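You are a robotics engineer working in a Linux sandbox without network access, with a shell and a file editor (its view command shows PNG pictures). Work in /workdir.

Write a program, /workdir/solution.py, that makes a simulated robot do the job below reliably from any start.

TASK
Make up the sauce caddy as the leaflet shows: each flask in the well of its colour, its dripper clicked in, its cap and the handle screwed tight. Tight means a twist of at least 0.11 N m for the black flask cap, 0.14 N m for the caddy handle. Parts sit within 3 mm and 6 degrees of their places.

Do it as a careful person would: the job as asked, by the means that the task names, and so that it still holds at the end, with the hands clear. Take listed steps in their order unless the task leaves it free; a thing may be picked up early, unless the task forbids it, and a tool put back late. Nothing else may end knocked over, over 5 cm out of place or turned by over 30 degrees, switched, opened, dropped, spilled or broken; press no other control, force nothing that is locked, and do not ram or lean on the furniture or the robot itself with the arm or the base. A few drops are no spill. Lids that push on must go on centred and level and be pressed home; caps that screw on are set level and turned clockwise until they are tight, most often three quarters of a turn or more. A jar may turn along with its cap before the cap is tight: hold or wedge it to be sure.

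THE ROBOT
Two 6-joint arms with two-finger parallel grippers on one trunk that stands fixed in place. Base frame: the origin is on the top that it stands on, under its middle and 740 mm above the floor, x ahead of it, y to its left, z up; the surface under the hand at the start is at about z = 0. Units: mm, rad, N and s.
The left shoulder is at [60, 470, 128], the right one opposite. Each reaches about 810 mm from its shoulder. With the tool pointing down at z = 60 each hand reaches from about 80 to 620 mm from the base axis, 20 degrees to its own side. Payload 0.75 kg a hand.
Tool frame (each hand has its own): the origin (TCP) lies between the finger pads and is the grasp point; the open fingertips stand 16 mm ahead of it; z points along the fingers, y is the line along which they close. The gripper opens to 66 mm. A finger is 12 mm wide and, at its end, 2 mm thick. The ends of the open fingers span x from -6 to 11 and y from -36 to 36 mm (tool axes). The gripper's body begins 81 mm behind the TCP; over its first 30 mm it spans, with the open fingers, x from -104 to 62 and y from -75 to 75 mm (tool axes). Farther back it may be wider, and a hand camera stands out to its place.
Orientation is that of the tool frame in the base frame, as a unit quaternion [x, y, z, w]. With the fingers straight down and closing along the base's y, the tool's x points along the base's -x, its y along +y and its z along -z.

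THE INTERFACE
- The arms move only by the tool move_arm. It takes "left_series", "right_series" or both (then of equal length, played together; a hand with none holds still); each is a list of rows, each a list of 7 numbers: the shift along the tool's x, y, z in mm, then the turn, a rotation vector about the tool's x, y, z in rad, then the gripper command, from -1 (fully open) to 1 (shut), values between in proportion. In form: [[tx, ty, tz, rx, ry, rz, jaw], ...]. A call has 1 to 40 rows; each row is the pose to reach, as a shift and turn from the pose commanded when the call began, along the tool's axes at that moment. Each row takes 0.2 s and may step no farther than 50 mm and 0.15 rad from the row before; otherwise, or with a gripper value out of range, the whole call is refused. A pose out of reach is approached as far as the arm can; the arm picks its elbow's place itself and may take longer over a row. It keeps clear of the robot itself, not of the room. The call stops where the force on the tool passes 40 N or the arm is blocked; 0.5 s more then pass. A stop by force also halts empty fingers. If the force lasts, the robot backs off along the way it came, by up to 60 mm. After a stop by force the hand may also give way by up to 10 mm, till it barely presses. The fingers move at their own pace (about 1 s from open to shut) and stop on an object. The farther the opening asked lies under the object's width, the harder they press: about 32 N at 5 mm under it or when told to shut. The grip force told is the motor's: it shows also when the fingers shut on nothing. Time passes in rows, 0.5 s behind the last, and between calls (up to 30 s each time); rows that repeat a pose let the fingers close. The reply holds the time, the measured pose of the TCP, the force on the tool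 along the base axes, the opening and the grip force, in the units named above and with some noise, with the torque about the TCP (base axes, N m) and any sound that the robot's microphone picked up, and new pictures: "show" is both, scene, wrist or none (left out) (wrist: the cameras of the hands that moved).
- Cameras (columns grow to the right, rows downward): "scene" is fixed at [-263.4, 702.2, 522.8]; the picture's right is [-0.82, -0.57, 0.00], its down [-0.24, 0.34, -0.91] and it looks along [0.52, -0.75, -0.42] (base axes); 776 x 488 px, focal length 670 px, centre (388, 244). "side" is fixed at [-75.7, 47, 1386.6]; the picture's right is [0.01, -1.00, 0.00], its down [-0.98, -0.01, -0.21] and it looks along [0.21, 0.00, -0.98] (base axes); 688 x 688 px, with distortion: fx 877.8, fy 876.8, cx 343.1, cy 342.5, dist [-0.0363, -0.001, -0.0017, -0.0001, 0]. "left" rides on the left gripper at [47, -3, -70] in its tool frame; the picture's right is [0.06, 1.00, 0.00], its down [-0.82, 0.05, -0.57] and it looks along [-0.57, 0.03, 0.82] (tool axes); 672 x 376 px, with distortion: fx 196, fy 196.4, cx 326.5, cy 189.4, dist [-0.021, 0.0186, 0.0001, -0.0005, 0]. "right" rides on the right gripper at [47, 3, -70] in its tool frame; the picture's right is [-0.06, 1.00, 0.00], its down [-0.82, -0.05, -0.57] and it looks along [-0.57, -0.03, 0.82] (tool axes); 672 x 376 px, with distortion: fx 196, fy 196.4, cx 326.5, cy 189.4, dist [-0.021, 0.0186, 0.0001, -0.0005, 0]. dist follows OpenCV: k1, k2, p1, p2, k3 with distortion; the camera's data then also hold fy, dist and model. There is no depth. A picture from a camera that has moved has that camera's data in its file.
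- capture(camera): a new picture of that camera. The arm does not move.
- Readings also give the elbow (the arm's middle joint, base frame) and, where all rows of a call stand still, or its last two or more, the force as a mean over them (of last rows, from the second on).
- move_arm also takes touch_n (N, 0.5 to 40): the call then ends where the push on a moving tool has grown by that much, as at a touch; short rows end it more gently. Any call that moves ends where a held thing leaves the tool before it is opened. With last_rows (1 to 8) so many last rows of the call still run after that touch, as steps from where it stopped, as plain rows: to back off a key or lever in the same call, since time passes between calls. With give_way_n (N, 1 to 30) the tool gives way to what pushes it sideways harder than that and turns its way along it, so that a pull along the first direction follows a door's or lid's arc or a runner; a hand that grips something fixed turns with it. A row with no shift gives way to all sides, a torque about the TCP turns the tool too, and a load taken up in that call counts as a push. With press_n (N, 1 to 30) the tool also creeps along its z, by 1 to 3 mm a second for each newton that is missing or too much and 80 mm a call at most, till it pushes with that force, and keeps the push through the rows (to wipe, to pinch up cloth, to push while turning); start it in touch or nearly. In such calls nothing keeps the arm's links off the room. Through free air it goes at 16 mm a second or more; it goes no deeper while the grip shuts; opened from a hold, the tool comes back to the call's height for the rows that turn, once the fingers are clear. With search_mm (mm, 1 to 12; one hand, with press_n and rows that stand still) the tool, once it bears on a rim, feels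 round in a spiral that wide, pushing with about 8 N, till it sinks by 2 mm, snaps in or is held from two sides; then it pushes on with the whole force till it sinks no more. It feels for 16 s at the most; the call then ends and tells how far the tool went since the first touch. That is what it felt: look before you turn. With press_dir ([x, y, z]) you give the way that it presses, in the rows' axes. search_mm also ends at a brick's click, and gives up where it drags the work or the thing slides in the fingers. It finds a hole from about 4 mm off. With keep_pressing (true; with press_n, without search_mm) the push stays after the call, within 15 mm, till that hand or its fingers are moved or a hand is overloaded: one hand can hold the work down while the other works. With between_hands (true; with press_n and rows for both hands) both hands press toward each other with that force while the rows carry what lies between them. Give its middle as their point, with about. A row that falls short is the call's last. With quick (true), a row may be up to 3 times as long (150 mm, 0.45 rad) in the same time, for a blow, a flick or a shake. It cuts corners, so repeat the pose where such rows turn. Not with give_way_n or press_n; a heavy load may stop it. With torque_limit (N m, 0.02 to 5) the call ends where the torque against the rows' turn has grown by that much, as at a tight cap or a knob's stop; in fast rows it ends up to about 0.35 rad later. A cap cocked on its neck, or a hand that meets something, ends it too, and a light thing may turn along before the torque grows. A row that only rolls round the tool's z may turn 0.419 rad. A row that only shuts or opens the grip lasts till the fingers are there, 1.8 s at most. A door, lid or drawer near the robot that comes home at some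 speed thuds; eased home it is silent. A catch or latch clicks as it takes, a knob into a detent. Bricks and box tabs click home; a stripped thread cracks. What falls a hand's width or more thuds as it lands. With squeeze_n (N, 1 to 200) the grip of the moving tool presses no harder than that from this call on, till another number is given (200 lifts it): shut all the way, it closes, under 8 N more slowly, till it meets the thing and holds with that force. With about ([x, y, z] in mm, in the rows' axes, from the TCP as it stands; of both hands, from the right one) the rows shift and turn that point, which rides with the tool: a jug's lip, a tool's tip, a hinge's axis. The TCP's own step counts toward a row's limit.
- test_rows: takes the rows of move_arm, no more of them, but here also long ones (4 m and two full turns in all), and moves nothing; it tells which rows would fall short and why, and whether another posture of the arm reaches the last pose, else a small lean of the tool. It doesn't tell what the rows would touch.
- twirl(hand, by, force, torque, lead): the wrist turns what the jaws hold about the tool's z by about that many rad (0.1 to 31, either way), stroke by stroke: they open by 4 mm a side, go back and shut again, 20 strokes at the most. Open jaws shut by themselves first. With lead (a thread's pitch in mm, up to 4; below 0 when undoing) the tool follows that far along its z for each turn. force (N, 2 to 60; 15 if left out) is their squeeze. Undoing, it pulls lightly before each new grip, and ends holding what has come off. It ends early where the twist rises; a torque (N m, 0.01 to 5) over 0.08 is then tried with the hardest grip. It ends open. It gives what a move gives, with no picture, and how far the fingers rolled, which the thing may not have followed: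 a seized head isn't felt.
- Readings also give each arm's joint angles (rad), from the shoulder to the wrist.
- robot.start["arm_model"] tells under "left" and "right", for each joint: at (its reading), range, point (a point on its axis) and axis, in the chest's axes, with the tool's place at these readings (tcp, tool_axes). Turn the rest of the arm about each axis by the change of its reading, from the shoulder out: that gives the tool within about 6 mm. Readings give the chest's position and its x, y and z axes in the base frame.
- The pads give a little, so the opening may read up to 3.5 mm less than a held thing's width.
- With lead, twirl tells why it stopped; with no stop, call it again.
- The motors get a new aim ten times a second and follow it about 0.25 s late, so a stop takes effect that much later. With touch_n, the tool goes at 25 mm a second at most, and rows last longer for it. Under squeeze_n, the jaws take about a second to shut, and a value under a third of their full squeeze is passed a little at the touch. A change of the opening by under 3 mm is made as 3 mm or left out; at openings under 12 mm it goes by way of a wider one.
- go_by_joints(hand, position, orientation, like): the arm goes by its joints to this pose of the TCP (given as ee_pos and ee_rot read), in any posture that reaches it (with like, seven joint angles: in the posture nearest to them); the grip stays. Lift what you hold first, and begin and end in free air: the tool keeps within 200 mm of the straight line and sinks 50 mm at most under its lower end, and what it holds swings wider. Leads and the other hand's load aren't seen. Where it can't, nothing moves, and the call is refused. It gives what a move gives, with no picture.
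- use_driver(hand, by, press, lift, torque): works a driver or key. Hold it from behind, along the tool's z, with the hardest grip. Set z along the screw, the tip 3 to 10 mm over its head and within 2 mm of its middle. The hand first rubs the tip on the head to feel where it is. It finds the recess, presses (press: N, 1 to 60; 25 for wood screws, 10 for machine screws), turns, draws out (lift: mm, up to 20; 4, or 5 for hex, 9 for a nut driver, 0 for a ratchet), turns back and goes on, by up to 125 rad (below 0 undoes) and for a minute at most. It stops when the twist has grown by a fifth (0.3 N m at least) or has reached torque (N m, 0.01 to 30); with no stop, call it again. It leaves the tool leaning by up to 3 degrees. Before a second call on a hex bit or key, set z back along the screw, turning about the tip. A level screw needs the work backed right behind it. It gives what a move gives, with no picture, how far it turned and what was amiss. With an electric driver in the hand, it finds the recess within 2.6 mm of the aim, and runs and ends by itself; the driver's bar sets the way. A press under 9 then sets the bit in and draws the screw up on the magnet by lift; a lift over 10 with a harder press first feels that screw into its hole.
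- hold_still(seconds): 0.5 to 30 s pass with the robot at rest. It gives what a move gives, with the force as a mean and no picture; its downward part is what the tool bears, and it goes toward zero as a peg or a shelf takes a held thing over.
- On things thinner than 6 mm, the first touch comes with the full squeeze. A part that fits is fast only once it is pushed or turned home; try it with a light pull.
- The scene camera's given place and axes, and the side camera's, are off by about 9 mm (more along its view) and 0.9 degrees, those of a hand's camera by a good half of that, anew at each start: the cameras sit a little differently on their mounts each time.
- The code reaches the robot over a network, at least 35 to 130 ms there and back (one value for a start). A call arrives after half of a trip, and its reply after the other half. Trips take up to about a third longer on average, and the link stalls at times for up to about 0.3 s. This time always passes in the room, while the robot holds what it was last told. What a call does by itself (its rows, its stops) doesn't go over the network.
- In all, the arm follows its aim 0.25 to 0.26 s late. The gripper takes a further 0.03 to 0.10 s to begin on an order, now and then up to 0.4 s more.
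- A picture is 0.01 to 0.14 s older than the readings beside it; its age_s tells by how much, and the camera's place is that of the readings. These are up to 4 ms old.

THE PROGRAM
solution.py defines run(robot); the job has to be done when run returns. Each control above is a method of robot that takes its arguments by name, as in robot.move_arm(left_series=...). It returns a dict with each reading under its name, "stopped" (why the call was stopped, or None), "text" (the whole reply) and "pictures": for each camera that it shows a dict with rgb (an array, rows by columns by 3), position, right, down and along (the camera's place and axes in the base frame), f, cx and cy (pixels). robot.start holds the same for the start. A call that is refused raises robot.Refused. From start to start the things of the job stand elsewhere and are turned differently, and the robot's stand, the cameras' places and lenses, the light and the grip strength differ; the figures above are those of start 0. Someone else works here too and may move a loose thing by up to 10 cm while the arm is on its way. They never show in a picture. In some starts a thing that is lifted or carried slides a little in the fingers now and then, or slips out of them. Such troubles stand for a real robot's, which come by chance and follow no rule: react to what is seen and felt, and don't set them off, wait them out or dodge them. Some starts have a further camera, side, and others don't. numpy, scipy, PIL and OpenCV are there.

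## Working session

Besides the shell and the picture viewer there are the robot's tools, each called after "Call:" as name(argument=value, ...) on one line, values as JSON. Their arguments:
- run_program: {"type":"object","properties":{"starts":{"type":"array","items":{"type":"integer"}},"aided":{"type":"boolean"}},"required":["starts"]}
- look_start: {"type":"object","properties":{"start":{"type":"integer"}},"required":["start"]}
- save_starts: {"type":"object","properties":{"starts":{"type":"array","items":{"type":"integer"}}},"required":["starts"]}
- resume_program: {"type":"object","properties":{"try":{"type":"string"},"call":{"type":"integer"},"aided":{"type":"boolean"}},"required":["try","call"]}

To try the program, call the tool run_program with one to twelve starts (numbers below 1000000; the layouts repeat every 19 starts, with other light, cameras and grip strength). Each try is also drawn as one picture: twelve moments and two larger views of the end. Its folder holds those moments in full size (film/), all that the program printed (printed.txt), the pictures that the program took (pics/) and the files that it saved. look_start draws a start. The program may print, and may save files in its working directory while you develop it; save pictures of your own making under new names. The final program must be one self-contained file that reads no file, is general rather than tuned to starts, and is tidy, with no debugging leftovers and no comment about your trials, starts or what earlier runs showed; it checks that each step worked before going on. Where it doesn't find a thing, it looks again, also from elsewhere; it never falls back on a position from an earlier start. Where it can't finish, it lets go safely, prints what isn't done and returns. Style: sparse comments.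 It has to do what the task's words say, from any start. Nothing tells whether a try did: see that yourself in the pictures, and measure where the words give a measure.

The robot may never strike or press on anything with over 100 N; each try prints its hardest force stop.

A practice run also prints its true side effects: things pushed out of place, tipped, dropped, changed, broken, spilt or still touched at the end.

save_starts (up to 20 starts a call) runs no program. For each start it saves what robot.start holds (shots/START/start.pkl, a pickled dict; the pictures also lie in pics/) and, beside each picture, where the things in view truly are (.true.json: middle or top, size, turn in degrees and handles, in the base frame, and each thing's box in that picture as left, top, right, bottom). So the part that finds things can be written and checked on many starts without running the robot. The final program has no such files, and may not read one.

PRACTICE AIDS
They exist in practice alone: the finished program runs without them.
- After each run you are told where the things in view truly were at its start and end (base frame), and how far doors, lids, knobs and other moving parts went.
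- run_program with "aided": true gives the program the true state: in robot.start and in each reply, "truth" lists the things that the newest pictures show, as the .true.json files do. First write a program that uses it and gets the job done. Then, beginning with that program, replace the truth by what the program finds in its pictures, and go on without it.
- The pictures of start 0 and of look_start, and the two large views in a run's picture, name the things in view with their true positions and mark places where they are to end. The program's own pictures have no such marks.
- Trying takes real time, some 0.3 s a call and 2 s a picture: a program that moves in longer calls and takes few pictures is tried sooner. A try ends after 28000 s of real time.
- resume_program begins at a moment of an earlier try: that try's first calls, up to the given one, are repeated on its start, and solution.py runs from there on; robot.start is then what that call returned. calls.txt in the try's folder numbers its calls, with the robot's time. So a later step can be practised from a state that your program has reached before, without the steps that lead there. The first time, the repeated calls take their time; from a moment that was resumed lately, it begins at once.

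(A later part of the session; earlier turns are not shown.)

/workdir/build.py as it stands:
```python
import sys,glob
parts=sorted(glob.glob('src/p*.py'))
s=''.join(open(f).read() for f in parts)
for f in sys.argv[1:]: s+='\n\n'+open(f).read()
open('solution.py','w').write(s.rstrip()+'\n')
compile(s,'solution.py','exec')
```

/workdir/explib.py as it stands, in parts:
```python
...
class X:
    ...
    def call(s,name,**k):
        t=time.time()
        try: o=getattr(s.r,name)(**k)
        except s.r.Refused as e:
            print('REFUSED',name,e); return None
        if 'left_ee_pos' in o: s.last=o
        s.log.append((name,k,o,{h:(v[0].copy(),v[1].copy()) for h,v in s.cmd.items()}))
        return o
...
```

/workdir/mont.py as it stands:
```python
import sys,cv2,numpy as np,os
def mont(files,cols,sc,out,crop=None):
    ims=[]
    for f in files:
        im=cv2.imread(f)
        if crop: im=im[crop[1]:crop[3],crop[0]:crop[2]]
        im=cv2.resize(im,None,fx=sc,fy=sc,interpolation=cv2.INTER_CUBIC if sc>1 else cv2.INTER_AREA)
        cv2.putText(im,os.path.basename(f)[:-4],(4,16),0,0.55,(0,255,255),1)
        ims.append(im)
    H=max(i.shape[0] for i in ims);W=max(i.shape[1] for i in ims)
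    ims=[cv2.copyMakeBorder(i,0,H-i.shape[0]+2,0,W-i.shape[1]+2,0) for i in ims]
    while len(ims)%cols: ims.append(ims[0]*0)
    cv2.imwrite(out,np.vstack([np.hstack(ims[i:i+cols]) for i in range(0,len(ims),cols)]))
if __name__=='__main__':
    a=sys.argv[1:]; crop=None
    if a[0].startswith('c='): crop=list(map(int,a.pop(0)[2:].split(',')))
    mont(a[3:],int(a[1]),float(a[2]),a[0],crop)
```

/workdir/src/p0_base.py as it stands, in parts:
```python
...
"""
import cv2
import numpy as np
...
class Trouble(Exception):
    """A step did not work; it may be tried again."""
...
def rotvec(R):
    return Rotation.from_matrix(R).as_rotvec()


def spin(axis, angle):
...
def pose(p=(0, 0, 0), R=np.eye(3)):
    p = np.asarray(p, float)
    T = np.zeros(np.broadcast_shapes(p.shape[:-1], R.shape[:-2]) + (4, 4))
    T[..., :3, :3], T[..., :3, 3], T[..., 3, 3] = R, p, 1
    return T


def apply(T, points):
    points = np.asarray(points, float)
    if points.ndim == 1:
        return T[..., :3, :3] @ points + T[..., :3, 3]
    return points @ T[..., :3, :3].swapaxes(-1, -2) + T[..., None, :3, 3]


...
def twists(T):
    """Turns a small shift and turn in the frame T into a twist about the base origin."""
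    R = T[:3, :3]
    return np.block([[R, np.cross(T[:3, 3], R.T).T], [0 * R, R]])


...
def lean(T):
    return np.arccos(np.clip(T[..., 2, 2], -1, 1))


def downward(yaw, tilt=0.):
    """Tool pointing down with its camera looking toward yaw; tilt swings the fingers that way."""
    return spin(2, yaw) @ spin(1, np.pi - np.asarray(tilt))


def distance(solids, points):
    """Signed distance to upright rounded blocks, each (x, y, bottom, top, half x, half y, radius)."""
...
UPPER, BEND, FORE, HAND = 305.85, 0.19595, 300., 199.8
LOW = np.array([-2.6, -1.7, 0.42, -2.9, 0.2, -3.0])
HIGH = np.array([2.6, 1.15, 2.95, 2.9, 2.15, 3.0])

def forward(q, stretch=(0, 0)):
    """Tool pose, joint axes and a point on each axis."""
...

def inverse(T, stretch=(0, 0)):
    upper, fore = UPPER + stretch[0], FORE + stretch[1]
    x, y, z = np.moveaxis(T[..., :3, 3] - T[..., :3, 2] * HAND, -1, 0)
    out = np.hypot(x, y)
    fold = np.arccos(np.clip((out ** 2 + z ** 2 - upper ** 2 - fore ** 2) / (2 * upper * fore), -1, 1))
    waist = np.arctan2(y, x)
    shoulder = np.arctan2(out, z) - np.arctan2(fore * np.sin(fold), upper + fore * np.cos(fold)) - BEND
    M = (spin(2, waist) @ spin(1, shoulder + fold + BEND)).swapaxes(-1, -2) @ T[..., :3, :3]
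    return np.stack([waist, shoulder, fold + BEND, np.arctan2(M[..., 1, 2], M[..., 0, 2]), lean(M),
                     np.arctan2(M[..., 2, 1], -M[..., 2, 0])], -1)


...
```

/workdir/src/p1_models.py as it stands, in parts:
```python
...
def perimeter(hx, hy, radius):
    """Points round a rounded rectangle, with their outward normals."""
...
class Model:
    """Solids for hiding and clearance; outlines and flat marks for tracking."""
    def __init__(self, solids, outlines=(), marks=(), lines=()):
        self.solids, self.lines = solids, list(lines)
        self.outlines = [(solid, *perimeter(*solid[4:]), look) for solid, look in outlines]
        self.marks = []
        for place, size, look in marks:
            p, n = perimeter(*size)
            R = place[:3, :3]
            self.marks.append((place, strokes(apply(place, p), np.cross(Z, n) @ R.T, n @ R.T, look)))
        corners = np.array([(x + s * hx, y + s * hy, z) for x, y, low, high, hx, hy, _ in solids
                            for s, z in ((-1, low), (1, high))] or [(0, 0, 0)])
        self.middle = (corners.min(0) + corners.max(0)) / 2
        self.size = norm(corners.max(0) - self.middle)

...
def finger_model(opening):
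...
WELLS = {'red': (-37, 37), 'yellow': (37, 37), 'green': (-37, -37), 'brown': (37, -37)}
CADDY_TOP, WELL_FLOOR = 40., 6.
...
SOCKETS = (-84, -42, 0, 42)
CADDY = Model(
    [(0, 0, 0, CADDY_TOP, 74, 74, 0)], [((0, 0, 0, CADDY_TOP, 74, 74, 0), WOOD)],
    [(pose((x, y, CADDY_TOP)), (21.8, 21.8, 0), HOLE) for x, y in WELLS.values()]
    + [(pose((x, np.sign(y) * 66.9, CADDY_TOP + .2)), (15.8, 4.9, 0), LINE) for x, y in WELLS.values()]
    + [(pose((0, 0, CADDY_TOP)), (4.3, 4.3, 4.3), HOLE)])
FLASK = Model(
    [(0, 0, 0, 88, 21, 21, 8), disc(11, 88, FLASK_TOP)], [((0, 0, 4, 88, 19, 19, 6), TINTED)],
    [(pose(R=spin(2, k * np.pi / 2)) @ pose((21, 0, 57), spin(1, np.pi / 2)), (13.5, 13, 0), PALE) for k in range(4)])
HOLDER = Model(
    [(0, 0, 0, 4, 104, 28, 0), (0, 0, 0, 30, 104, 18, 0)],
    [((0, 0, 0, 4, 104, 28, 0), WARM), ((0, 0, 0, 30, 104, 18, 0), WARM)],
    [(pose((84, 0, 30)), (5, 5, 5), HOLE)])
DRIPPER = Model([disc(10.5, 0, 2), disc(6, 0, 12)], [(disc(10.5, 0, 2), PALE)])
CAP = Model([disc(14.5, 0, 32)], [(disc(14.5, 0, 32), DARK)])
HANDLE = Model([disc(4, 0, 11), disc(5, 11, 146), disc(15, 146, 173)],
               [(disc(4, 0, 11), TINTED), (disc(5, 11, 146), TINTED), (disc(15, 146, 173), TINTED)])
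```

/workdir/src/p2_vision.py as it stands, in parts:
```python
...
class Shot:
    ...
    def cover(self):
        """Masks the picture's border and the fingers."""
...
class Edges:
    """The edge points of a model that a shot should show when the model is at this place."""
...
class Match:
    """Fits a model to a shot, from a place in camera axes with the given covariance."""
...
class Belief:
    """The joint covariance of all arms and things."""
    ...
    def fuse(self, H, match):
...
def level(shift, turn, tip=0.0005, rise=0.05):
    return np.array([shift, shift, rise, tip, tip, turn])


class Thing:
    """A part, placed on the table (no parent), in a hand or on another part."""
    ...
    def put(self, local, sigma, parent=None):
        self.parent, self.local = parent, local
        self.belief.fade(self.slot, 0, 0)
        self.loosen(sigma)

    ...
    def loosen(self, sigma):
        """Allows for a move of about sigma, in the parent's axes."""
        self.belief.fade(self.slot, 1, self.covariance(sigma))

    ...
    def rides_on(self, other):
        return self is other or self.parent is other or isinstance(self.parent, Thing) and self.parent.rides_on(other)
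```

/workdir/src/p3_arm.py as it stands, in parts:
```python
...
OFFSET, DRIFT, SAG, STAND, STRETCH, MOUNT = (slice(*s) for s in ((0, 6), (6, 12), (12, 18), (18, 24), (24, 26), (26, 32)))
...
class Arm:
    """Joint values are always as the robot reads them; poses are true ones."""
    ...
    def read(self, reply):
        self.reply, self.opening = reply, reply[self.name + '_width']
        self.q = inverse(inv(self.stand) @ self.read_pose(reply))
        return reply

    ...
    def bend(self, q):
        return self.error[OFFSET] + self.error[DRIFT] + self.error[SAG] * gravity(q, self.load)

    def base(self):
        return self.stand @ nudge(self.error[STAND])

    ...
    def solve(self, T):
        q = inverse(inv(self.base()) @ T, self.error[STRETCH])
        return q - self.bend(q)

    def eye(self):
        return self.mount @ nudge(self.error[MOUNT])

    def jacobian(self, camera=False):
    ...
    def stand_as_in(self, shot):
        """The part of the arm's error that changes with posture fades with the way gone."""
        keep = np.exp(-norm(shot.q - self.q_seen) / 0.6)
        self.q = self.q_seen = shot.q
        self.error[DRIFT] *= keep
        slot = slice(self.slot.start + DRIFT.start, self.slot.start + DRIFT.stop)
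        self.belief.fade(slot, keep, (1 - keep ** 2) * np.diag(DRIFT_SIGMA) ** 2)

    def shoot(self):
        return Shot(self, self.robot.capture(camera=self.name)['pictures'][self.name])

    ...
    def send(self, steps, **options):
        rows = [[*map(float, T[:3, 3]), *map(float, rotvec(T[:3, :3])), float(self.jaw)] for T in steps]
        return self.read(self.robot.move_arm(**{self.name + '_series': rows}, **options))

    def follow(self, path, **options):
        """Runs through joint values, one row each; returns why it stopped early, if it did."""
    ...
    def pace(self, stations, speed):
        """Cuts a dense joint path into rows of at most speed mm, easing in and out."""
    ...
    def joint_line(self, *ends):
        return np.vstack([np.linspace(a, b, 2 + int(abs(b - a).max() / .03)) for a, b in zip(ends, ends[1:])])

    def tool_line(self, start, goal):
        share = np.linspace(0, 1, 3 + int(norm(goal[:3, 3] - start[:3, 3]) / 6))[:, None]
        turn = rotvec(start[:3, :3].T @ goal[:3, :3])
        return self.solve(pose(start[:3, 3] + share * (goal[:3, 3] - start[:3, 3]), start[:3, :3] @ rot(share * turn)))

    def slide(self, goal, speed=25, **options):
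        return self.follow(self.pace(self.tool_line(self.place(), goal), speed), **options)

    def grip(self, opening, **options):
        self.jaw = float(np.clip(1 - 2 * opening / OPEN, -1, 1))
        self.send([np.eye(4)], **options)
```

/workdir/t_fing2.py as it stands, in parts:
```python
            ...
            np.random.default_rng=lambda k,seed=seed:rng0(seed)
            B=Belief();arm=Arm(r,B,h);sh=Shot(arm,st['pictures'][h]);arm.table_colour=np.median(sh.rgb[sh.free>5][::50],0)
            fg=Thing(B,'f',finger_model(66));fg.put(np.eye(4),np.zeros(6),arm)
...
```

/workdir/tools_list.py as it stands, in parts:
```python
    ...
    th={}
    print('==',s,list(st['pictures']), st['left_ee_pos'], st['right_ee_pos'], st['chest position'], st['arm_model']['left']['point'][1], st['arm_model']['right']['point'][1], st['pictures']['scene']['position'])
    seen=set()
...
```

View /workdir/v/a.png

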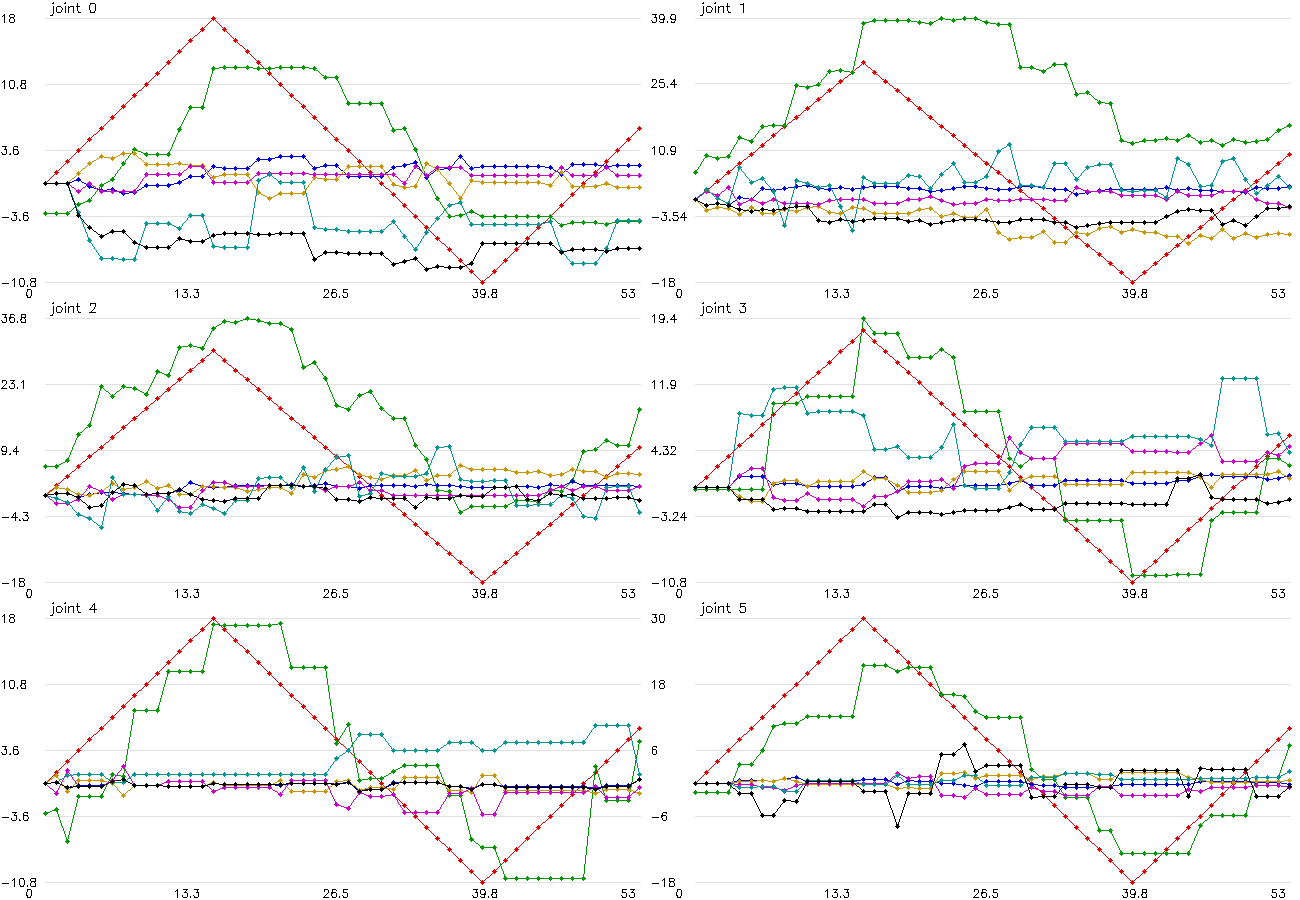

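```bash
cd /workdir && python - <<'EOF'
import pickle,numpy as np
L=np.array([[*s['left_ee_pos'],*s['right_ee_pos'],*s['left_ee_rot'],*s['right_ee_rot']] for s in (pickle.load(open(f'shots/{i}/start.pkl','rb')) for i in range(38))])
np.set_printoptions(precision=2,suppress=True,linewidth=200);print(L.min(0),L.max(0),sep='\n')
import re
s=open('src/p0_base.py').read()
s=s.replace("def inverse(T, stretch=(0, 0)):","def inverse(T, stretch=(0, 0), least_fold=0.):")
s=s.replace("(2 * upper * fore), -1, 1))","(2 * upper * fore), -1, np.cos(least_fold)))")
open('src/p0_base.py','w').write(s)
s=open('src/p3_arm.py').read()
s=s.replace("q = inverse(inv(self.base()) @ T, self.error[STRETCH])\n        return q - self.bend(q)\n","""q = inverse(inv(self.base()) @ T, self.error[STRETCH], LEAST_FOLD)
        return q - self.bend(q)

    def reaches(self, T):
        q = self.solve(T)
        near = norm((self.place(q) - T)[..., :3, 3], axis=-1) < 1
        return near & (q > LOW).all(-1) & (q < HIGH).all(-1)
""")
s=s.replace("""    def grip(self""","""    def settle(self, goal, tip=(0, 0, 0), tolerance=1., tries=4):
        \"\"\"Corrects until the given point of the tool is where the goal has it.\"\"\"
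        for _ in range(tries):
            now = self.place()
            miss = (apply(goal, tip) - apply(now, tip)) * (1, 1, .5)
            if norm(miss) < tolerance and norm(rotvec(goal[:3, :3] @ now[:3, :3].T)) < .015 * tolerance:
                return
            self.slide(goal)

    def grip(self""")
open('src/p3_arm.py','w').write(s)
s=open('src/p0_base.py').read()
s=s.replace("LOW = np.array([-2.6, -1.7, 0.42, -2.9, 0.2, -3.0])","LEAST_FOLD = 0.25\nLOW = np.array([-2.6, -1.7, 0.3, -2.9, 0.2, -2.95])").replace("2.15, 3.0])","2.12, 2.95])")
open('src/p0_base.py','w').write(s)
EOF
cat > src/p4_cell.py <<'EOF'
# ---------------------------------------------------------------- the work place

def hand_points(opening):
    """Points on the fingers and the gripper's body, each with the gap it should keep."""
    rows = []
    for d in (0, 5, 11, 18, 26, 35, 46, 58, 72, 86):
        for x in np.linspace(-0.6 - .32 * d, 9.4 + .21 * d, 2 + (d > 15)):
            for y in (opening / 2 + .08 * d, opening / 2 + 1.4 + min(.4 * d, 8 + .3 * d)):
                rows += [(x, side * y, 16 - d, 1.5 + d / 25) for side in (-1, 1)]
    for x in np.linspace(-104, 62, 9):
        for y in np.linspace(-75, 75, 8):
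            rows += [(x, y, z, 5) for z in (-81, -110, -150) if z == -81 or x in (-104, 62) or abs(y) == 75]
    return np.array(rows + [(47, y, -70, 14) for y in (-12, 12)])


def skin(model):
    rows = [np.c_[perimeter(*size)[0][::14, :2] + (x, y)] for x, y, _, _, *size in model.solids]
    return np.array([(*p, z, 3) for ring, solid in zip(rows, model.solids) for p in ring
                     for z in np.linspace(solid[2], solid[3], 2 + int((solid[3] - solid[2]) / 20))])


FIXTURES = Model([(0, 0, 0, 110, 54, 54, 54), (-12, 0, 0, 900, 42, 36, 36),
                  (40, 470, 0, 60, 125, 105, 90), (40, -470, 0, 60, 125, 105, 90),
                  (60, 470, 0, 200, 70, 70, 70), (60, -470, 0, 200, 70, 70, 70)])
SURVEY = [(230, 40, -80, 0), (260, 170, -90, 0), (350, 200, 0, 0), (400, 330, -20, 15), (260, 340, -90, 0),
          (220, 200, 0, 0), (60, 230, 0, 0)]
SURVEY_HEIGHT = 290


class Cell:
    """Knows where things are, looks at them, and moves the arms clear of them."""

    def __init__(self, robot):
        self.robot, self.belief = robot, Belief()
        self.arms = [Arm(robot, self.belief, name) for name in ('left', 'right')]
        self.things, self.active = [], None
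        self.leaflet = self.thing('leaflet', LEAFLET)
        self.caddy, self.holder = self.thing('caddy', CADDY), self.thing('holder', HOLDER)
        self.flasks = {colour: self.thing(colour + ' flask', FLASK) for colour in WELLS}
        self.drippers = [self.thing('dripper', DRIPPER) for _ in WELLS]
        self.caps = [self.thing('cap', CAP) for _ in WELLS]
        self.handle = self.thing('handle', HANDLE)

    def thing(self, name, model):
        self.things.append(Thing(self.belief, name, model))
        return self.things[-1]

    def known(self, *but):
        return [thing for thing in self.things if thing.local is not None and thing not in but]

    def match(self, shot, thing, slack=None):
        """Matches a thing in a shot, allowing for a move of about slack."""
        arm = shot.arm
        arm.stand_as_in(shot)
        view, place = inv(arm.place() @ arm.eye()), thing.place()
        H = inv(twists(place)) @ (thing.jacobian() - arm.jacobian(camera=True))
        covariance = H @ self.belief.P @ H.T + (0 if slack is None else thing.covariance(slack))
        blockers = [(view @ other.place(), other.model) for other in self.known(thing)]
        match = Match(shot, thing.model, view @ place, covariance, blockers)
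        match.H = H
        return match

    def measure(self, shot, thing, slack=None):
        match = self.match(shot, thing, slack)
        if match.share < 0.55 or match.surprise > 22:
            return False
        if slack is not None:
            thing.loosen(slack)
        self.belief.fuse(match.H, match)
        return True

    def fit_fingers(self, arm, shots):
        """Finds the camera's place on the hand from the fingers in the mean of the shots."""
        fingers = Thing(self.belief, 'fingers', finger_model(shots[0].opening))
        fingers.put(np.eye(4), np.zeros(6), arm)
        mean = copy.copy(shots[-1])
        mean.rgb, mean.blurs = np.mean([shot.rgb for shot in shots], 0), {}
        match = self.match(mean, fingers)
        if match.share < 0.5:
            raise Trouble('the fingers of the %s hand are not where they should be' % arm.name)
        self.belief.fuse(match.H, match)
        for shot in shots:
            shot.cover()

    def room(self, arm, q, opening, ignore=(), carried=None):
        """The least gap, beyond the gaps to be kept, of the hand, the forearm and what is carried."""
        marks = hand_points(opening)
        if carried is not None:
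            model, hold = carried
            marks = np.vstack([marks, np.c_[apply(hold, skin(model)[:, :3]), skin(model)[:, 3]]])
        T, _, joints = forward(q + arm.bend(q), arm.error[STRETCH])
        share = np.linspace(0, 1, 8)[:, None]
        forearm = joints[:, 2:3] * (1 - share) + joints[:, 3:4] * share
        points = apply(arm.base(), np.concatenate([apply(T, marks[:, :3]), forearm], 1))
        keep = np.r_[marks[:, 3], [45] * 8]
        gap = np.minimum(points[..., 2] + 1, 200) - keep
        other = self.arms[arm is self.arms[0]]
        obstacles = [(thing.place(), thing.model) for thing in self.known(*ignore) if not thing.rides_on(arm)]
        for place, model in obstacles + [(np.eye(4), FIXTURES), (other.place(), OTHER_HAND)]:
            near = norm(points - apply(place, model.middle), axis=-1) < model.size + 60
            if near.any():
                apart = distance(model.solids, apply(inv(place), points[near])) - np.broadcast_to(keep, near.shape)[near]
                gap[near] = np.minimum(gap[near], apart)
        return gap.min(1)

    def route(self, arm, goal):
        """A dense joint path to the joint values of the goal that keeps well clear."""
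        held = [thing for thing in self.known() if thing.parent is arm]
        carried = (held[0].model, held[0].local) if held else None
        ends = [arm.q, goal]
        room = self.room(arm, np.array(ends), arm.opening, carried=carried)
        random = np.random.default_rng(1)
        best = (-np.inf, None)
        for attempt, height in enumerate([0, 130, 180, 220, 260, 300, 340] + [260, 320] * 12):
            legs = []
            for q in ends:
                T = arm.place(q)
                legs.append(arm.tool_line(T, pose(Z * max(0, height - T[2, 3])) @ T))
            via = [legs[0][-1], legs[1][-1]]
            if attempt > 6:
                via.insert(1, (via[0] + via[1]) / 2 + random.normal(size=6) * (.2, .25, .2, .1, .2, .8))
            path = np.vstack([legs[0], arm.joint_line(*via), legs[1][::-1]])
            if abs(np.diff(path, axis=0)).max() > .3 or (path < LOW - .08).any() or (path > HIGH + .05).any():
                continue
            tool = arm.place(path)
            if held and held[0].model is FLASK and lean(tool @ held[0].local).max() > .6:
                continue
            away = norm(tool[:, None, :3, 3] - tool[[0, -1], :3, 3], axis=-1)
            wanted = np.minimum(np.minimum(room - 1.5, 2) + .25 * np.maximum(away - 10, 0), 18).min(1)
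            spare = (self.room(arm, path, arm.opening, carried=carried) - wanted).min()
            if spare >= 0:
                return path
            best = max(best, (spare, path), key=lambda option: option[0])
        if best[0] < -12:
            raise Trouble('no free way for the %s arm' % arm.name)
        return best[1]

    def travel(self, arm, goal, speed=36):
        if self.active not in (arm, None):
            self.park(self.active)
        self.active = arm
        stopped = arm.follow(arm.pace(self.route(arm, arm.solve(goal)), speed))
        if stopped:
            raise Trouble('the %s arm was stopped: %s' % (arm.name, stopped))

    def park(self, arm):
        self.active = None
        self.travel(arm, pose((270, 440 * arm.side, 310), downward(0)), 42)
        self.active = None

    def sweep(self, arm, views=SURVEY):
        shots = []
        for x, y, yaw, tilt in views:
            self.travel(arm, pose((x, y * arm.side, SURVEY_HEIGHT), downward(*np.radians([yaw * arm.side, tilt]))), 42)
            shots.append(arm.shoot())
        return shots


EOF
sed -i 's/^import cv2/import copy\n\nimport cv2/' src/p0_base.py
python - <<'EOF'
s=open('/workdir/src/p1_models.py').read()
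s=s.rstrip()+'''
LEAFLET = Model([(0, 60, 0, 298, 210, 60, 0)])
OTHER_HAND = Model([(4, 0, -40, 16, 20, 54, 0), (0, 0, -81, -40, 32, 75, 0), (-21, 0, -260, -70, 83, 75, 0)])


'''
open('/workdir/src/p1_models.py','w').write(s)
EOF
cat > exp/dev.py <<'EOF'
import pickle, time, sys, traceback
np.set_printoptions(precision=2,suppress=True,linewidth=200)
class Logged:
    def __init__(s,robot):
        s.r=robot;s.start=robot.start;s.Refused=robot.Refused;s.log=[('start',{},robot.start)];s.truth={};s.note(robot.start)
    def note(s,o):
        if o.get('truth'): s.last_truth=o['truth']
    def __getattr__(s,name):
        def call(**k):
            o=getattr(s.r,name)(**k);s.log.append((name,k,o));s.note(o);return o
        return call
    def save(s): pickle.dump(s.log,open('log.pkl','wb'))
def truth_pose(t):
    return pose([*t['centre'][:2],0],spin(2,np.radians(t['yaw'])))
def from_truth(c,truth):
    caps=iter(c.caps);dr=iter(c.drippers)
    for t in truth:
        n=t['name'];T=truth_pose(t)
        if n=='sauce caddy': c.caddy.put(T,level(.4,.006))
        elif 'sauce flask' in n: c.flasks[n.split()[0]].put(T,level(.5,.01))
        elif 'cap' in n: next(caps).put(T,level(.5,.001))
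        elif n=='dripper holder':
            c.holder.put(T,level(.5,.006))
            for x,d in zip(SOCKETS,c.drippers): d.put(pose((x,0,30)),level(.3,.001),c.holder)
        elif n=='leaflet': c.leaflet.put(T@pose((0,-96,0),spin(0,-.47)),level(1,.01))
        elif n=='caddy handle':
            R=spin(2,np.radians(t['yaw']))@spin(0,np.radians(t['tilt']));c.handle.put(pose(t['centre'],R)@pose((0,0,-86.5)),level(1,.02,.01,.5))
def show(o,h,tag=''):
    extra=[l for l in o['text'].split('\n') if not l.startswith(('left_','right_','chest','t:','left joints','right joints'))]
    print(tag,'t',o['t'],'F',o[h+'_force'],'T',o[h+'_torque'],'w',o[h+'_width'],o[h+'_grasp_force'],'|',o['stopped'],'|',' '.join(extra))
EOF
cat > exp/e2.py <<'EOF'
def run(robot):
    r=Logged(robot);c=Cell(r)
    try:
        for arm in c.arms: c.sweep(arm)
        r.capture(camera='side')
    finally: r.save()
EOF
python build.py exp/dev.py exp/e2.py
```

```text
[ 283.5    -1.4   201.7   267.8  -402.6   219.8     0.      1.     -0.     -0.01   -0.      1.     -0.01   -0.01]
[395.7  471.4  277.9  416.8  -71.7  335.1    0.01   1.     0.01  -0.01   0.01   1.    -0.    -0.01]
```

Call:
run_program(starts=[0], aided=true)

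```text
start 0: the program ran to its end; ended at 50 s after 30 calls; force stops 0; side effects: none; picture: runs/007_start0/film.png
truly, at the start (base frame, mm): sauce caddy middle [281.0, 52.0, 20.0], turned -85.0 degrees; red sauce flask middle [242.0, 180.0, 62.0], turned 144.0 degrees; yellow sauce flask middle [357.0, 323.0, 62.0], turned -52.0 degrees; green sauce flask middle [122.0, 262.0, 62.0], turned -52.0 degrees; brown sauce flask middle [172.0, 355.0, 62.0], turned -129.0 degrees; white dripper middle [295.0, -119.0, 34.0], turned -92.0 degrees; black flask cap middle [139.0, -217.0, 16.0], turned 78.0 degrees; white dripper middle [294.0, -161.0, 34.0], turned -92.0 degrees; black flask cap middle [470.0, -184.0, 16.0], turned 75.0 degrees; white dripper middle [293.0, -203.0, 34.0], turned -92.0 degrees; black flask cap middle [382.0, -308.0, 16.0], turned 177.0 degrees; white dripper middle [292.0, -245.0, 34.0], turned -92.0 degrees; black flask cap middle [218.0, -293.0, 16.0], turned -160.0 degrees; caddy handle middle [140.0, -72.0, 10.0], turned 1.0 degrees; dripper holder middle [293.0, -203.0, 15.0], turned -92.0 degrees; leaflet middle [598.0, 141.0, 133.0], turned -86.0 degrees
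truly, at the end (base frame, mm): sauce caddy middle [281.0, 52.0, 20.0], turned -85.0 degrees; red sauce flask middle [242.0, 180.0, 62.0], turned 144.0 degrees; yellow sauce flask middle [357.0, 323.0, 62.0], turned -52.0 degrees; green sauce flask middle [122.0, 262.0, 62.0], turned -52.0 degrees; brown sauce flask middle [172.0, 355.0, 62.0], turned -129.0 degrees; white dripper middle [295.0, -119.0, 34.0], turned -92.0 degrees; black flask cap middle [139.0, -217.0, 16.0], turned 78.0 degrees; white dripper middle [294.0, -161.0, 34.0], turned -92.0 degrees; black flask cap middle [470.0, -184.0, 16.0], turned 75.0 degrees; white dripper middle [293.0, -203.0, 34.0], turned -92.0 degrees; black flask cap middle [382.0, -308.0, 16.0], turned 177.0 degrees; white dripper middle [292.0, -245.0, 34.0], turned -92.0 degrees; black flask cap middle [218.0, -293.0, 16.0], turned -160.0 degrees; caddy handle middle [140.0, -72.0, 10.0], turned 1.0 degrees; dripper holder middle [293.0, -203.0, 15.0], turned -92.0 degrees
```

```bash
cd /workdir && python mont.py v/a.png 4 0.7 $(ls runs/007_start0/pics/*_left.png runs/007_start0/pics/*_right.png | grep -v 000_) $(ls runs/007_start0/pics/*_side.png | tail -1)
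```

```text
(no output)
```

View /workdir/v/a.png

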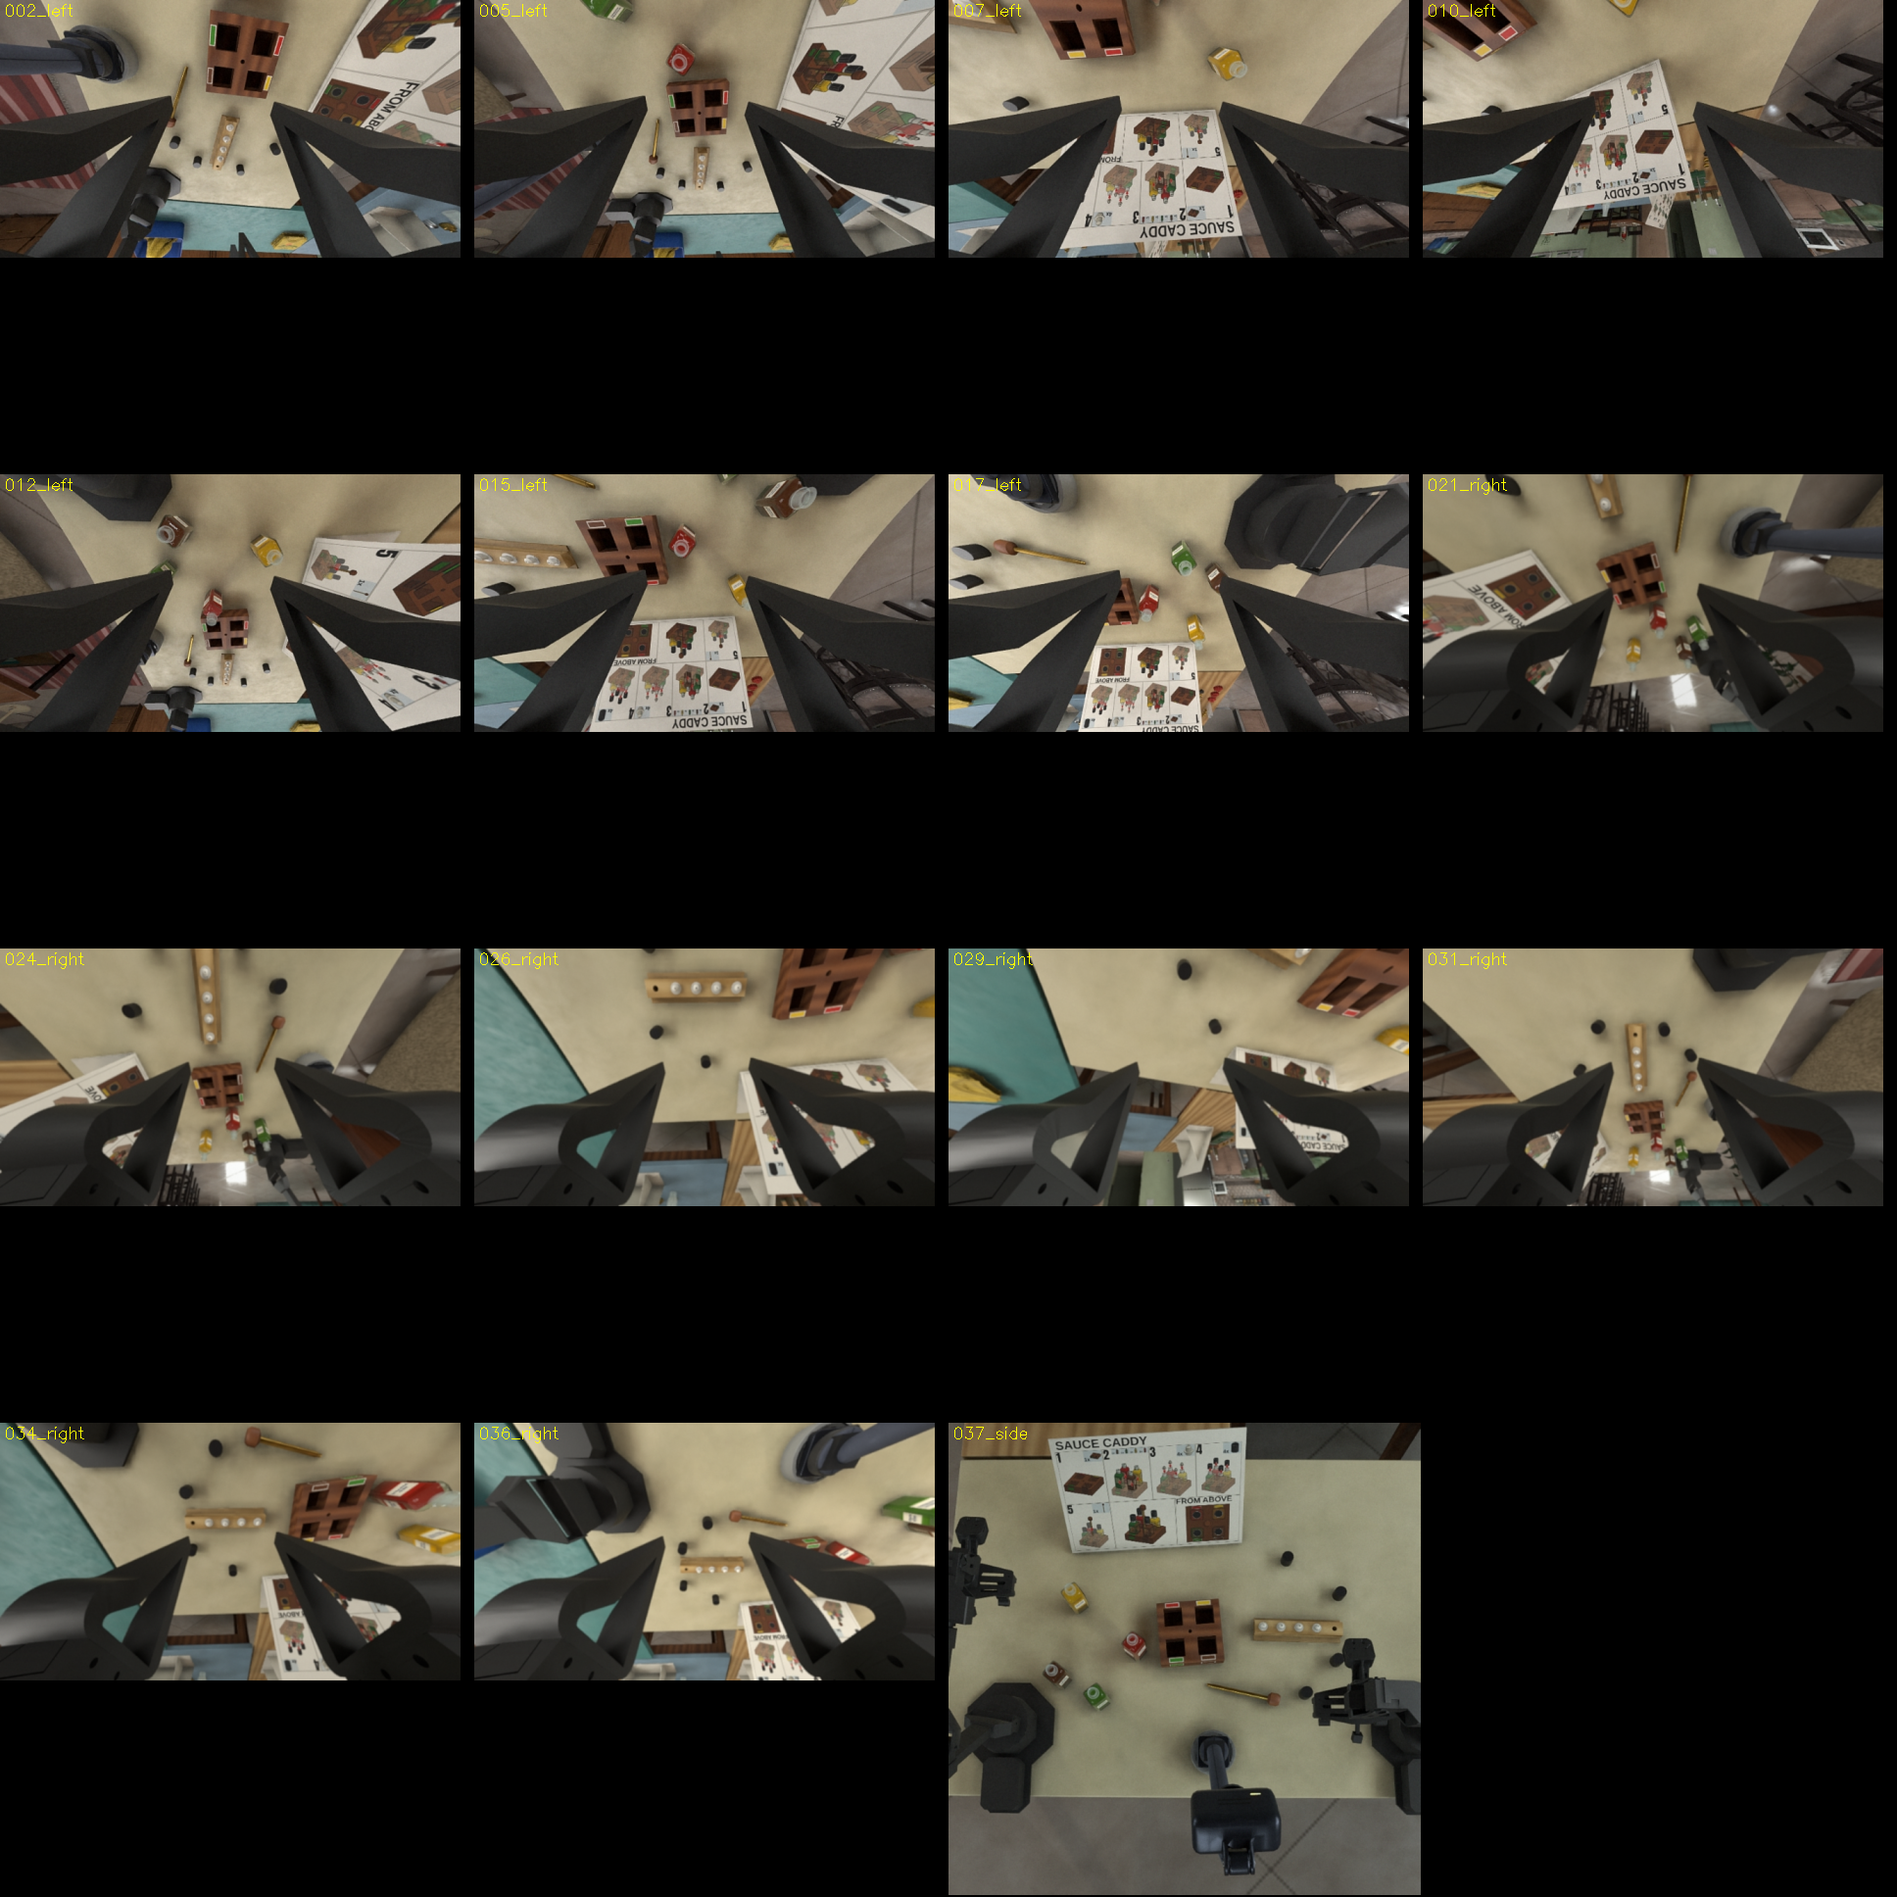

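```bash
cd /workdir && cat >> exp/dev.py <<'EOF'
def dump(c,name):
    ids=c.arms+c.things
    d=dict(P=c.belief.P[:c.things[-1].slot.stop,:c.things[-1].slot.stop],active=c.active and c.arms.index(c.active),calls=len(c.robot.log)-1,
           arms=[{k:getattr(a,k) for k in ('error','table_colour','jaw','load','slack','q_seen','mount')} for a in c.arms],
           things=[(t.parent and ids.index(t.parent),t.local) for t in c.things])
    pickle.dump(d,open(name+'.ck','wb'));print('CHECKPOINT',name,'call',d['calls'],'t',c.arms[0].reply['t'],c.arms[1].reply['t'])
def restore(robot,path,cls=None):
    import os
    d=pickle.load(open('/workdir/runs/'+path+'.ck','rb'))
    st=pickle.load(open('/workdir/shots/0/start.pkl','rb'));now=robot.start;r=Logged(robot);r.start=st;c=(cls or Cell)(r);ids=c.arms+c.things
    now=r.hold_still(seconds=.5)
    c.belief.P=d['P'];c.active=None if d['active'] is None else c.arms[d['active']]
    for a,v in zip(c.arms,d['arms']): a.__dict__.update(v);a.read(now)
    for t,(p,l) in zip(c.things,d['things']): t.parent=None if p is None else ids[p];t.local=l
    return c
def aided_survey(c):
    from_truth(c,c.robot.start['truth']);c.park(c.arms[1])
    for arm in c.arms:
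        shots=c.sweep(arm);arm.table_colour=np.median(np.vstack([s.rgb[s.free>5][::50] for s in shots]),0);q=arm.q
        c.fit_fingers(arm,shots)
        for s in shots:
            for t in [c.caddy]+list(c.flasks.values())+c.caps: c.measure(s,t)
        arm.q=q
def dlook(c,arm,*things,slack=None,tag=''):
    s=arm.shoot();out=[]
    for t in things:
        m=c.match(s,t,slack);ok=c.measure(s,t,slack);out.append('%s n%d sh%.2f su%.0f %s'%(t.name,m.count,m.share,getattr(m,'surprise',-1),m.step*[1,1,1,57,57,57]))
    print('  look',tag,len(c.robot.log)-1,' | '.join(out));return s
def overlay(c,s,name,things=None):
    im=cv2.resize(s.rgb[:,:,::-1],None,fx=3,fy=3,interpolation=cv2.INTER_CUBIC);arm=s.arm;view=inv(arm.place(s.q)@arm.eye())
    for t in things or c.known():
        E=Edges(s,t.model,view@t.place(),[(view@o.place(),o.model) for o in c.known(t)],4)
        for u in E.u: cv2.circle(im,tuple(np.round(u*3+1).astype(int)),1,(255,255,0),-1)
    e=cv2.resize((s.free>0).astype(np.uint8),None,fx=3,fy=3);im[cv2.morphologyEx(e,cv2.MORPH_GRADIENT,np.ones((2,2)))>0]=(255,0,255)
    cv2.imwrite(name+'.png',im)
def up(T,z): return pose(Z*z)@T
def off(arm,goal,tip=(0,0,0)):
    return np.r_[apply(arm.place(),tip)-apply(goal,tip),57.3*rotvec(arm.place()[:3,:3]@goal[:3,:3].T)]
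def best_spin(c,arm,T,grip,spins,rise,opening,ignore):
    S=T@pose(R=spin(2,spins))@grip;ok=arm.reaches(S)&arm.reaches(up(S,rise))
    room=c.room(arm,arm.solve(S),opening,ignore);cost=np.where(ok,-np.minimum(room,8)+abs(arm.solve(S)[:,5]),1e3)
    i=cost.argmin();print('  spin',i,cost[i],room[i]);return pose(R=spin(2,spins[i]))
EOF
cat > exp/e3.py <<'EOF'
def run(robot):
    r=Logged(robot);c=Cell(r)
    try:
        aided_survey(c);dump(c,'survey')
        arm=c.arms[0];h=arm.name
        for col in ['yellow','red','green','brown']:
            f=c.flasks[col];grip=pose((0,0,80),downward(0))@pose((-4.4,0,0));sp=np.arange(4)*np.pi/2
            grip1=best_spin(c,arm,f.place(),grip,sp,80,66,[f])@grip
            arm.grip(66)
            c.travel(arm,up(f.place()@grip1,80));s=dlook(c,arm,f)
            if col=='yellow': overlay(c,s,'a1')
            arm.settle(up(f.place()@grip1,75),tolerance=2);arm.slide(f.place()@grip1);print(off(arm,f.place()@grip1));arm.settle(f.place()@grip1);print(off(arm,f.place()@grip1))
            s=dlook(c,arm,f)
            if col=='yellow': overlay(c,s,'a2')
            arm.grip(0);show(arm.reply,h,'grip')
            s=dlook(c,arm,f,slack=level(1,.02))
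            f.put(inv(arm.place())@f.place(),[.5,.5,.5,.01,.01,.01],arm);print('held',f.local[:3,3],rotvec(f.local[:3,:3]@grip[:3,:3])*57)
            arm.slide(up(arm.place(),60));show(arm.reply,h,'lift');s=dlook(c,arm,f,slack=[1,1,1,.02,.02,.02])
            if col=='yellow': overlay(c,s,'a3')
            well=pose((*WELLS[col],CADDY_TOP));well=well@best_spin(c,arm,c.caddy.place()@well,inv(f.local),sp,30,54,[f])
            goal=lambda z:up(c.caddy.place()@well,z)@inv(f.local);tip=f.local[:3,3]
            c.travel(arm,goal(30));arm.slide(goal(6));s=dlook(c,arm,f,c.caddy)
            if col=='yellow': overlay(c,s,'a4')
            arm.settle(goal(4),tip,.8);print(off(arm,goal(4),tip));show(arm.reply,h,'hover')
            dump(c,'hover_'+col)
            o=arm.send([np.eye(4)],press_n=6,search_mm=5);show(o,h,'search');print(off(arm,goal(0),tip))
            s=dlook(c,arm,f,c.caddy,slack=[1,1,1,.02,.02,.02])
            if col=='yellow': overlay(c,s,'a5')
            arm.grip(54);show(arm.reply,h,'open')
            f.put(pose((*WELLS[col],WELL_FLOOR)),level(.5,.02,.005,3),c.caddy);s=dlook(c,arm,c.caddy,f);print(f.local[:3,3])
            arm.slide(up(arm.place(),75));s=dlook(c,arm,c.caddy,f);print(f.local[:3,3])
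        overlay(c,s,'a6');dump(c,'flasks')
    except Exception: traceback.print_exc(file=sys.stdout)
    finally: r.save()
EOF
python build.py exp/dev.py exp/e3.py
```

```text
(no output)
```

Call:
run_program(starts=[0], aided=true)

```text
start 0: the program ran to its end; ended at 61 s after 34 calls; force stops 0; side effects: none; picture: runs/008_start0/film.png
truly, at the start (base frame, mm): sauce caddy middle [281.0, 52.0, 20.0], turned -85.0 degrees; red sauce flask middle [242.0, 180.0, 62.0], turned 144.0 degrees; yellow sauce flask middle [357.0, 323.0, 62.0], turned -52.0 degrees; green sauce flask middle [122.0, 262.0, 62.0], turned -52.0 degrees; brown sauce flask middle [172.0, 355.0, 62.0], turned -129.0 degrees; white dripper middle [295.0, -119.0, 34.0], turned -92.0 degrees; black flask cap middle [139.0, -217.0, 16.0], turned 78.0 degrees; white dripper middle [294.0, -161.0, 34.0], turned -92.0 degrees; black flask cap middle [470.0, -184.0, 16.0], turned 75.0 degrees; white dripper middle [293.0, -203.0, 34.0], turned -92.0 degrees; black flask cap middle [382.0, -308.0, 16.0], turned 177.0 degrees; white dripper middle [292.0, -245.0, 34.0], turned -92.0 degrees; black flask cap middle [218.0, -293.0, 16.0], turned -160.0 degrees; caddy handle middle [140.0, -72.0, 10.0], turned 1.0 degrees; dripper holder middle [293.0, -203.0, 15.0], turned -92.0 degrees; leaflet middle [598.0, 141.0, 133.0], turned -86.0 degrees
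truly, at the end (base frame, mm): sauce caddy middle [281.0, 52.0, 20.0], turned -85.0 degrees; red sauce flask middle [242.0, 180.0, 62.0], turned 144.0 degrees; yellow sauce flask middle [357.0, 323.0, 62.0], turned -52.0 degrees; green sauce flask middle [122.0, 262.0, 62.0], turned -52.0 degrees; brown sauce flask middle [172.0, 355.0, 62.0], turned -129.0 degrees; white dripper middle [295.0, -119.0, 34.0], turned -92.0 degrees; black flask cap middle [139.0, -217.0, 16.0], turned 78.0 degrees; white dripper middle [294.0, -161.0, 34.0], turned -92.0 degrees; black flask cap middle [470.0, -184.0, 16.0], turned 75.0 degrees; white dripper middle [293.0, -203.0, 34.0], turned -92.0 degrees; black flask cap middle [382.0, -308.0, 16.0], turned 177.0 degrees; white dripper middle [292.0, -245.0, 34.0], turned -92.0 degrees; black flask cap middle [218.0, -293.0, 16.0], turned -160.0 degrees; caddy handle middle [140.0, -72.0, 10.0], turned 1.0 degrees; leaflet middle [598.0, 141.0, 133.0], turned -86.0 degrees; dripper holder middle [293.0, -203.0, 15.0], turned -92.0 degrees
CHECKPOINT survey call 30 t 29.7 53.2
  spin 0 -7.586867734884612 63.51626931857464
  look  34 yellow flask n52 sh0.81 su5 [ 0.14  0.88  1.52  0.14 -0.12  0.09]
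Traceback (most recent call last):
  File "solution.py", line 876, in run
    if col=='yellow': overlay(c,s,'a1')
                      ~~~~~~~^^^^^^^^^^
  File "solution.py", line 853, in overlay
    E=Edges(s,t.model,view@t.place(),[(view@o.place(),o.model) for o in c.known(t)],4)
  File "solution.py", line 323, in __init__
    rows = model.edges(eye)
  File "solution.py", line 208, in edges
    return np.vstack(found)
           ~~~~~~~~~^^^^^^^
ValueError: need at least one array to concatenate
```

```bash
cd /workdir && python - <<'EOF'
s=open('src/p1_models.py').read()
s=s.replace("self.solids, self.lines = solids, list(lines)","self.solids, self.lines = solids, [np.zeros((0, 13)), *lines]")
open('src/p1_models.py','w').write(s)
s=open('exp/e3.py').read()
s=s.replace("r=Logged(robot);c=Cell(r)","c=restore(robot,'008_start0/survey');r=c.robot").replace("aided_survey(c);dump(c,'survey')","pass")
open('exp/e3.py','w').write(s)
EOF
python build.py exp/dev.py exp/e3.py; sed -n 28,36p runs/008_start0/calls.txt | cut -c1-150
```

```text
28 51.0 s capture
29 53.2 s move_arm
30 53.2 s capture
31 54.6 s move_arm
32 58.0 s move_arm
33 61.0 s move_arm
34 61.0 s capture
```

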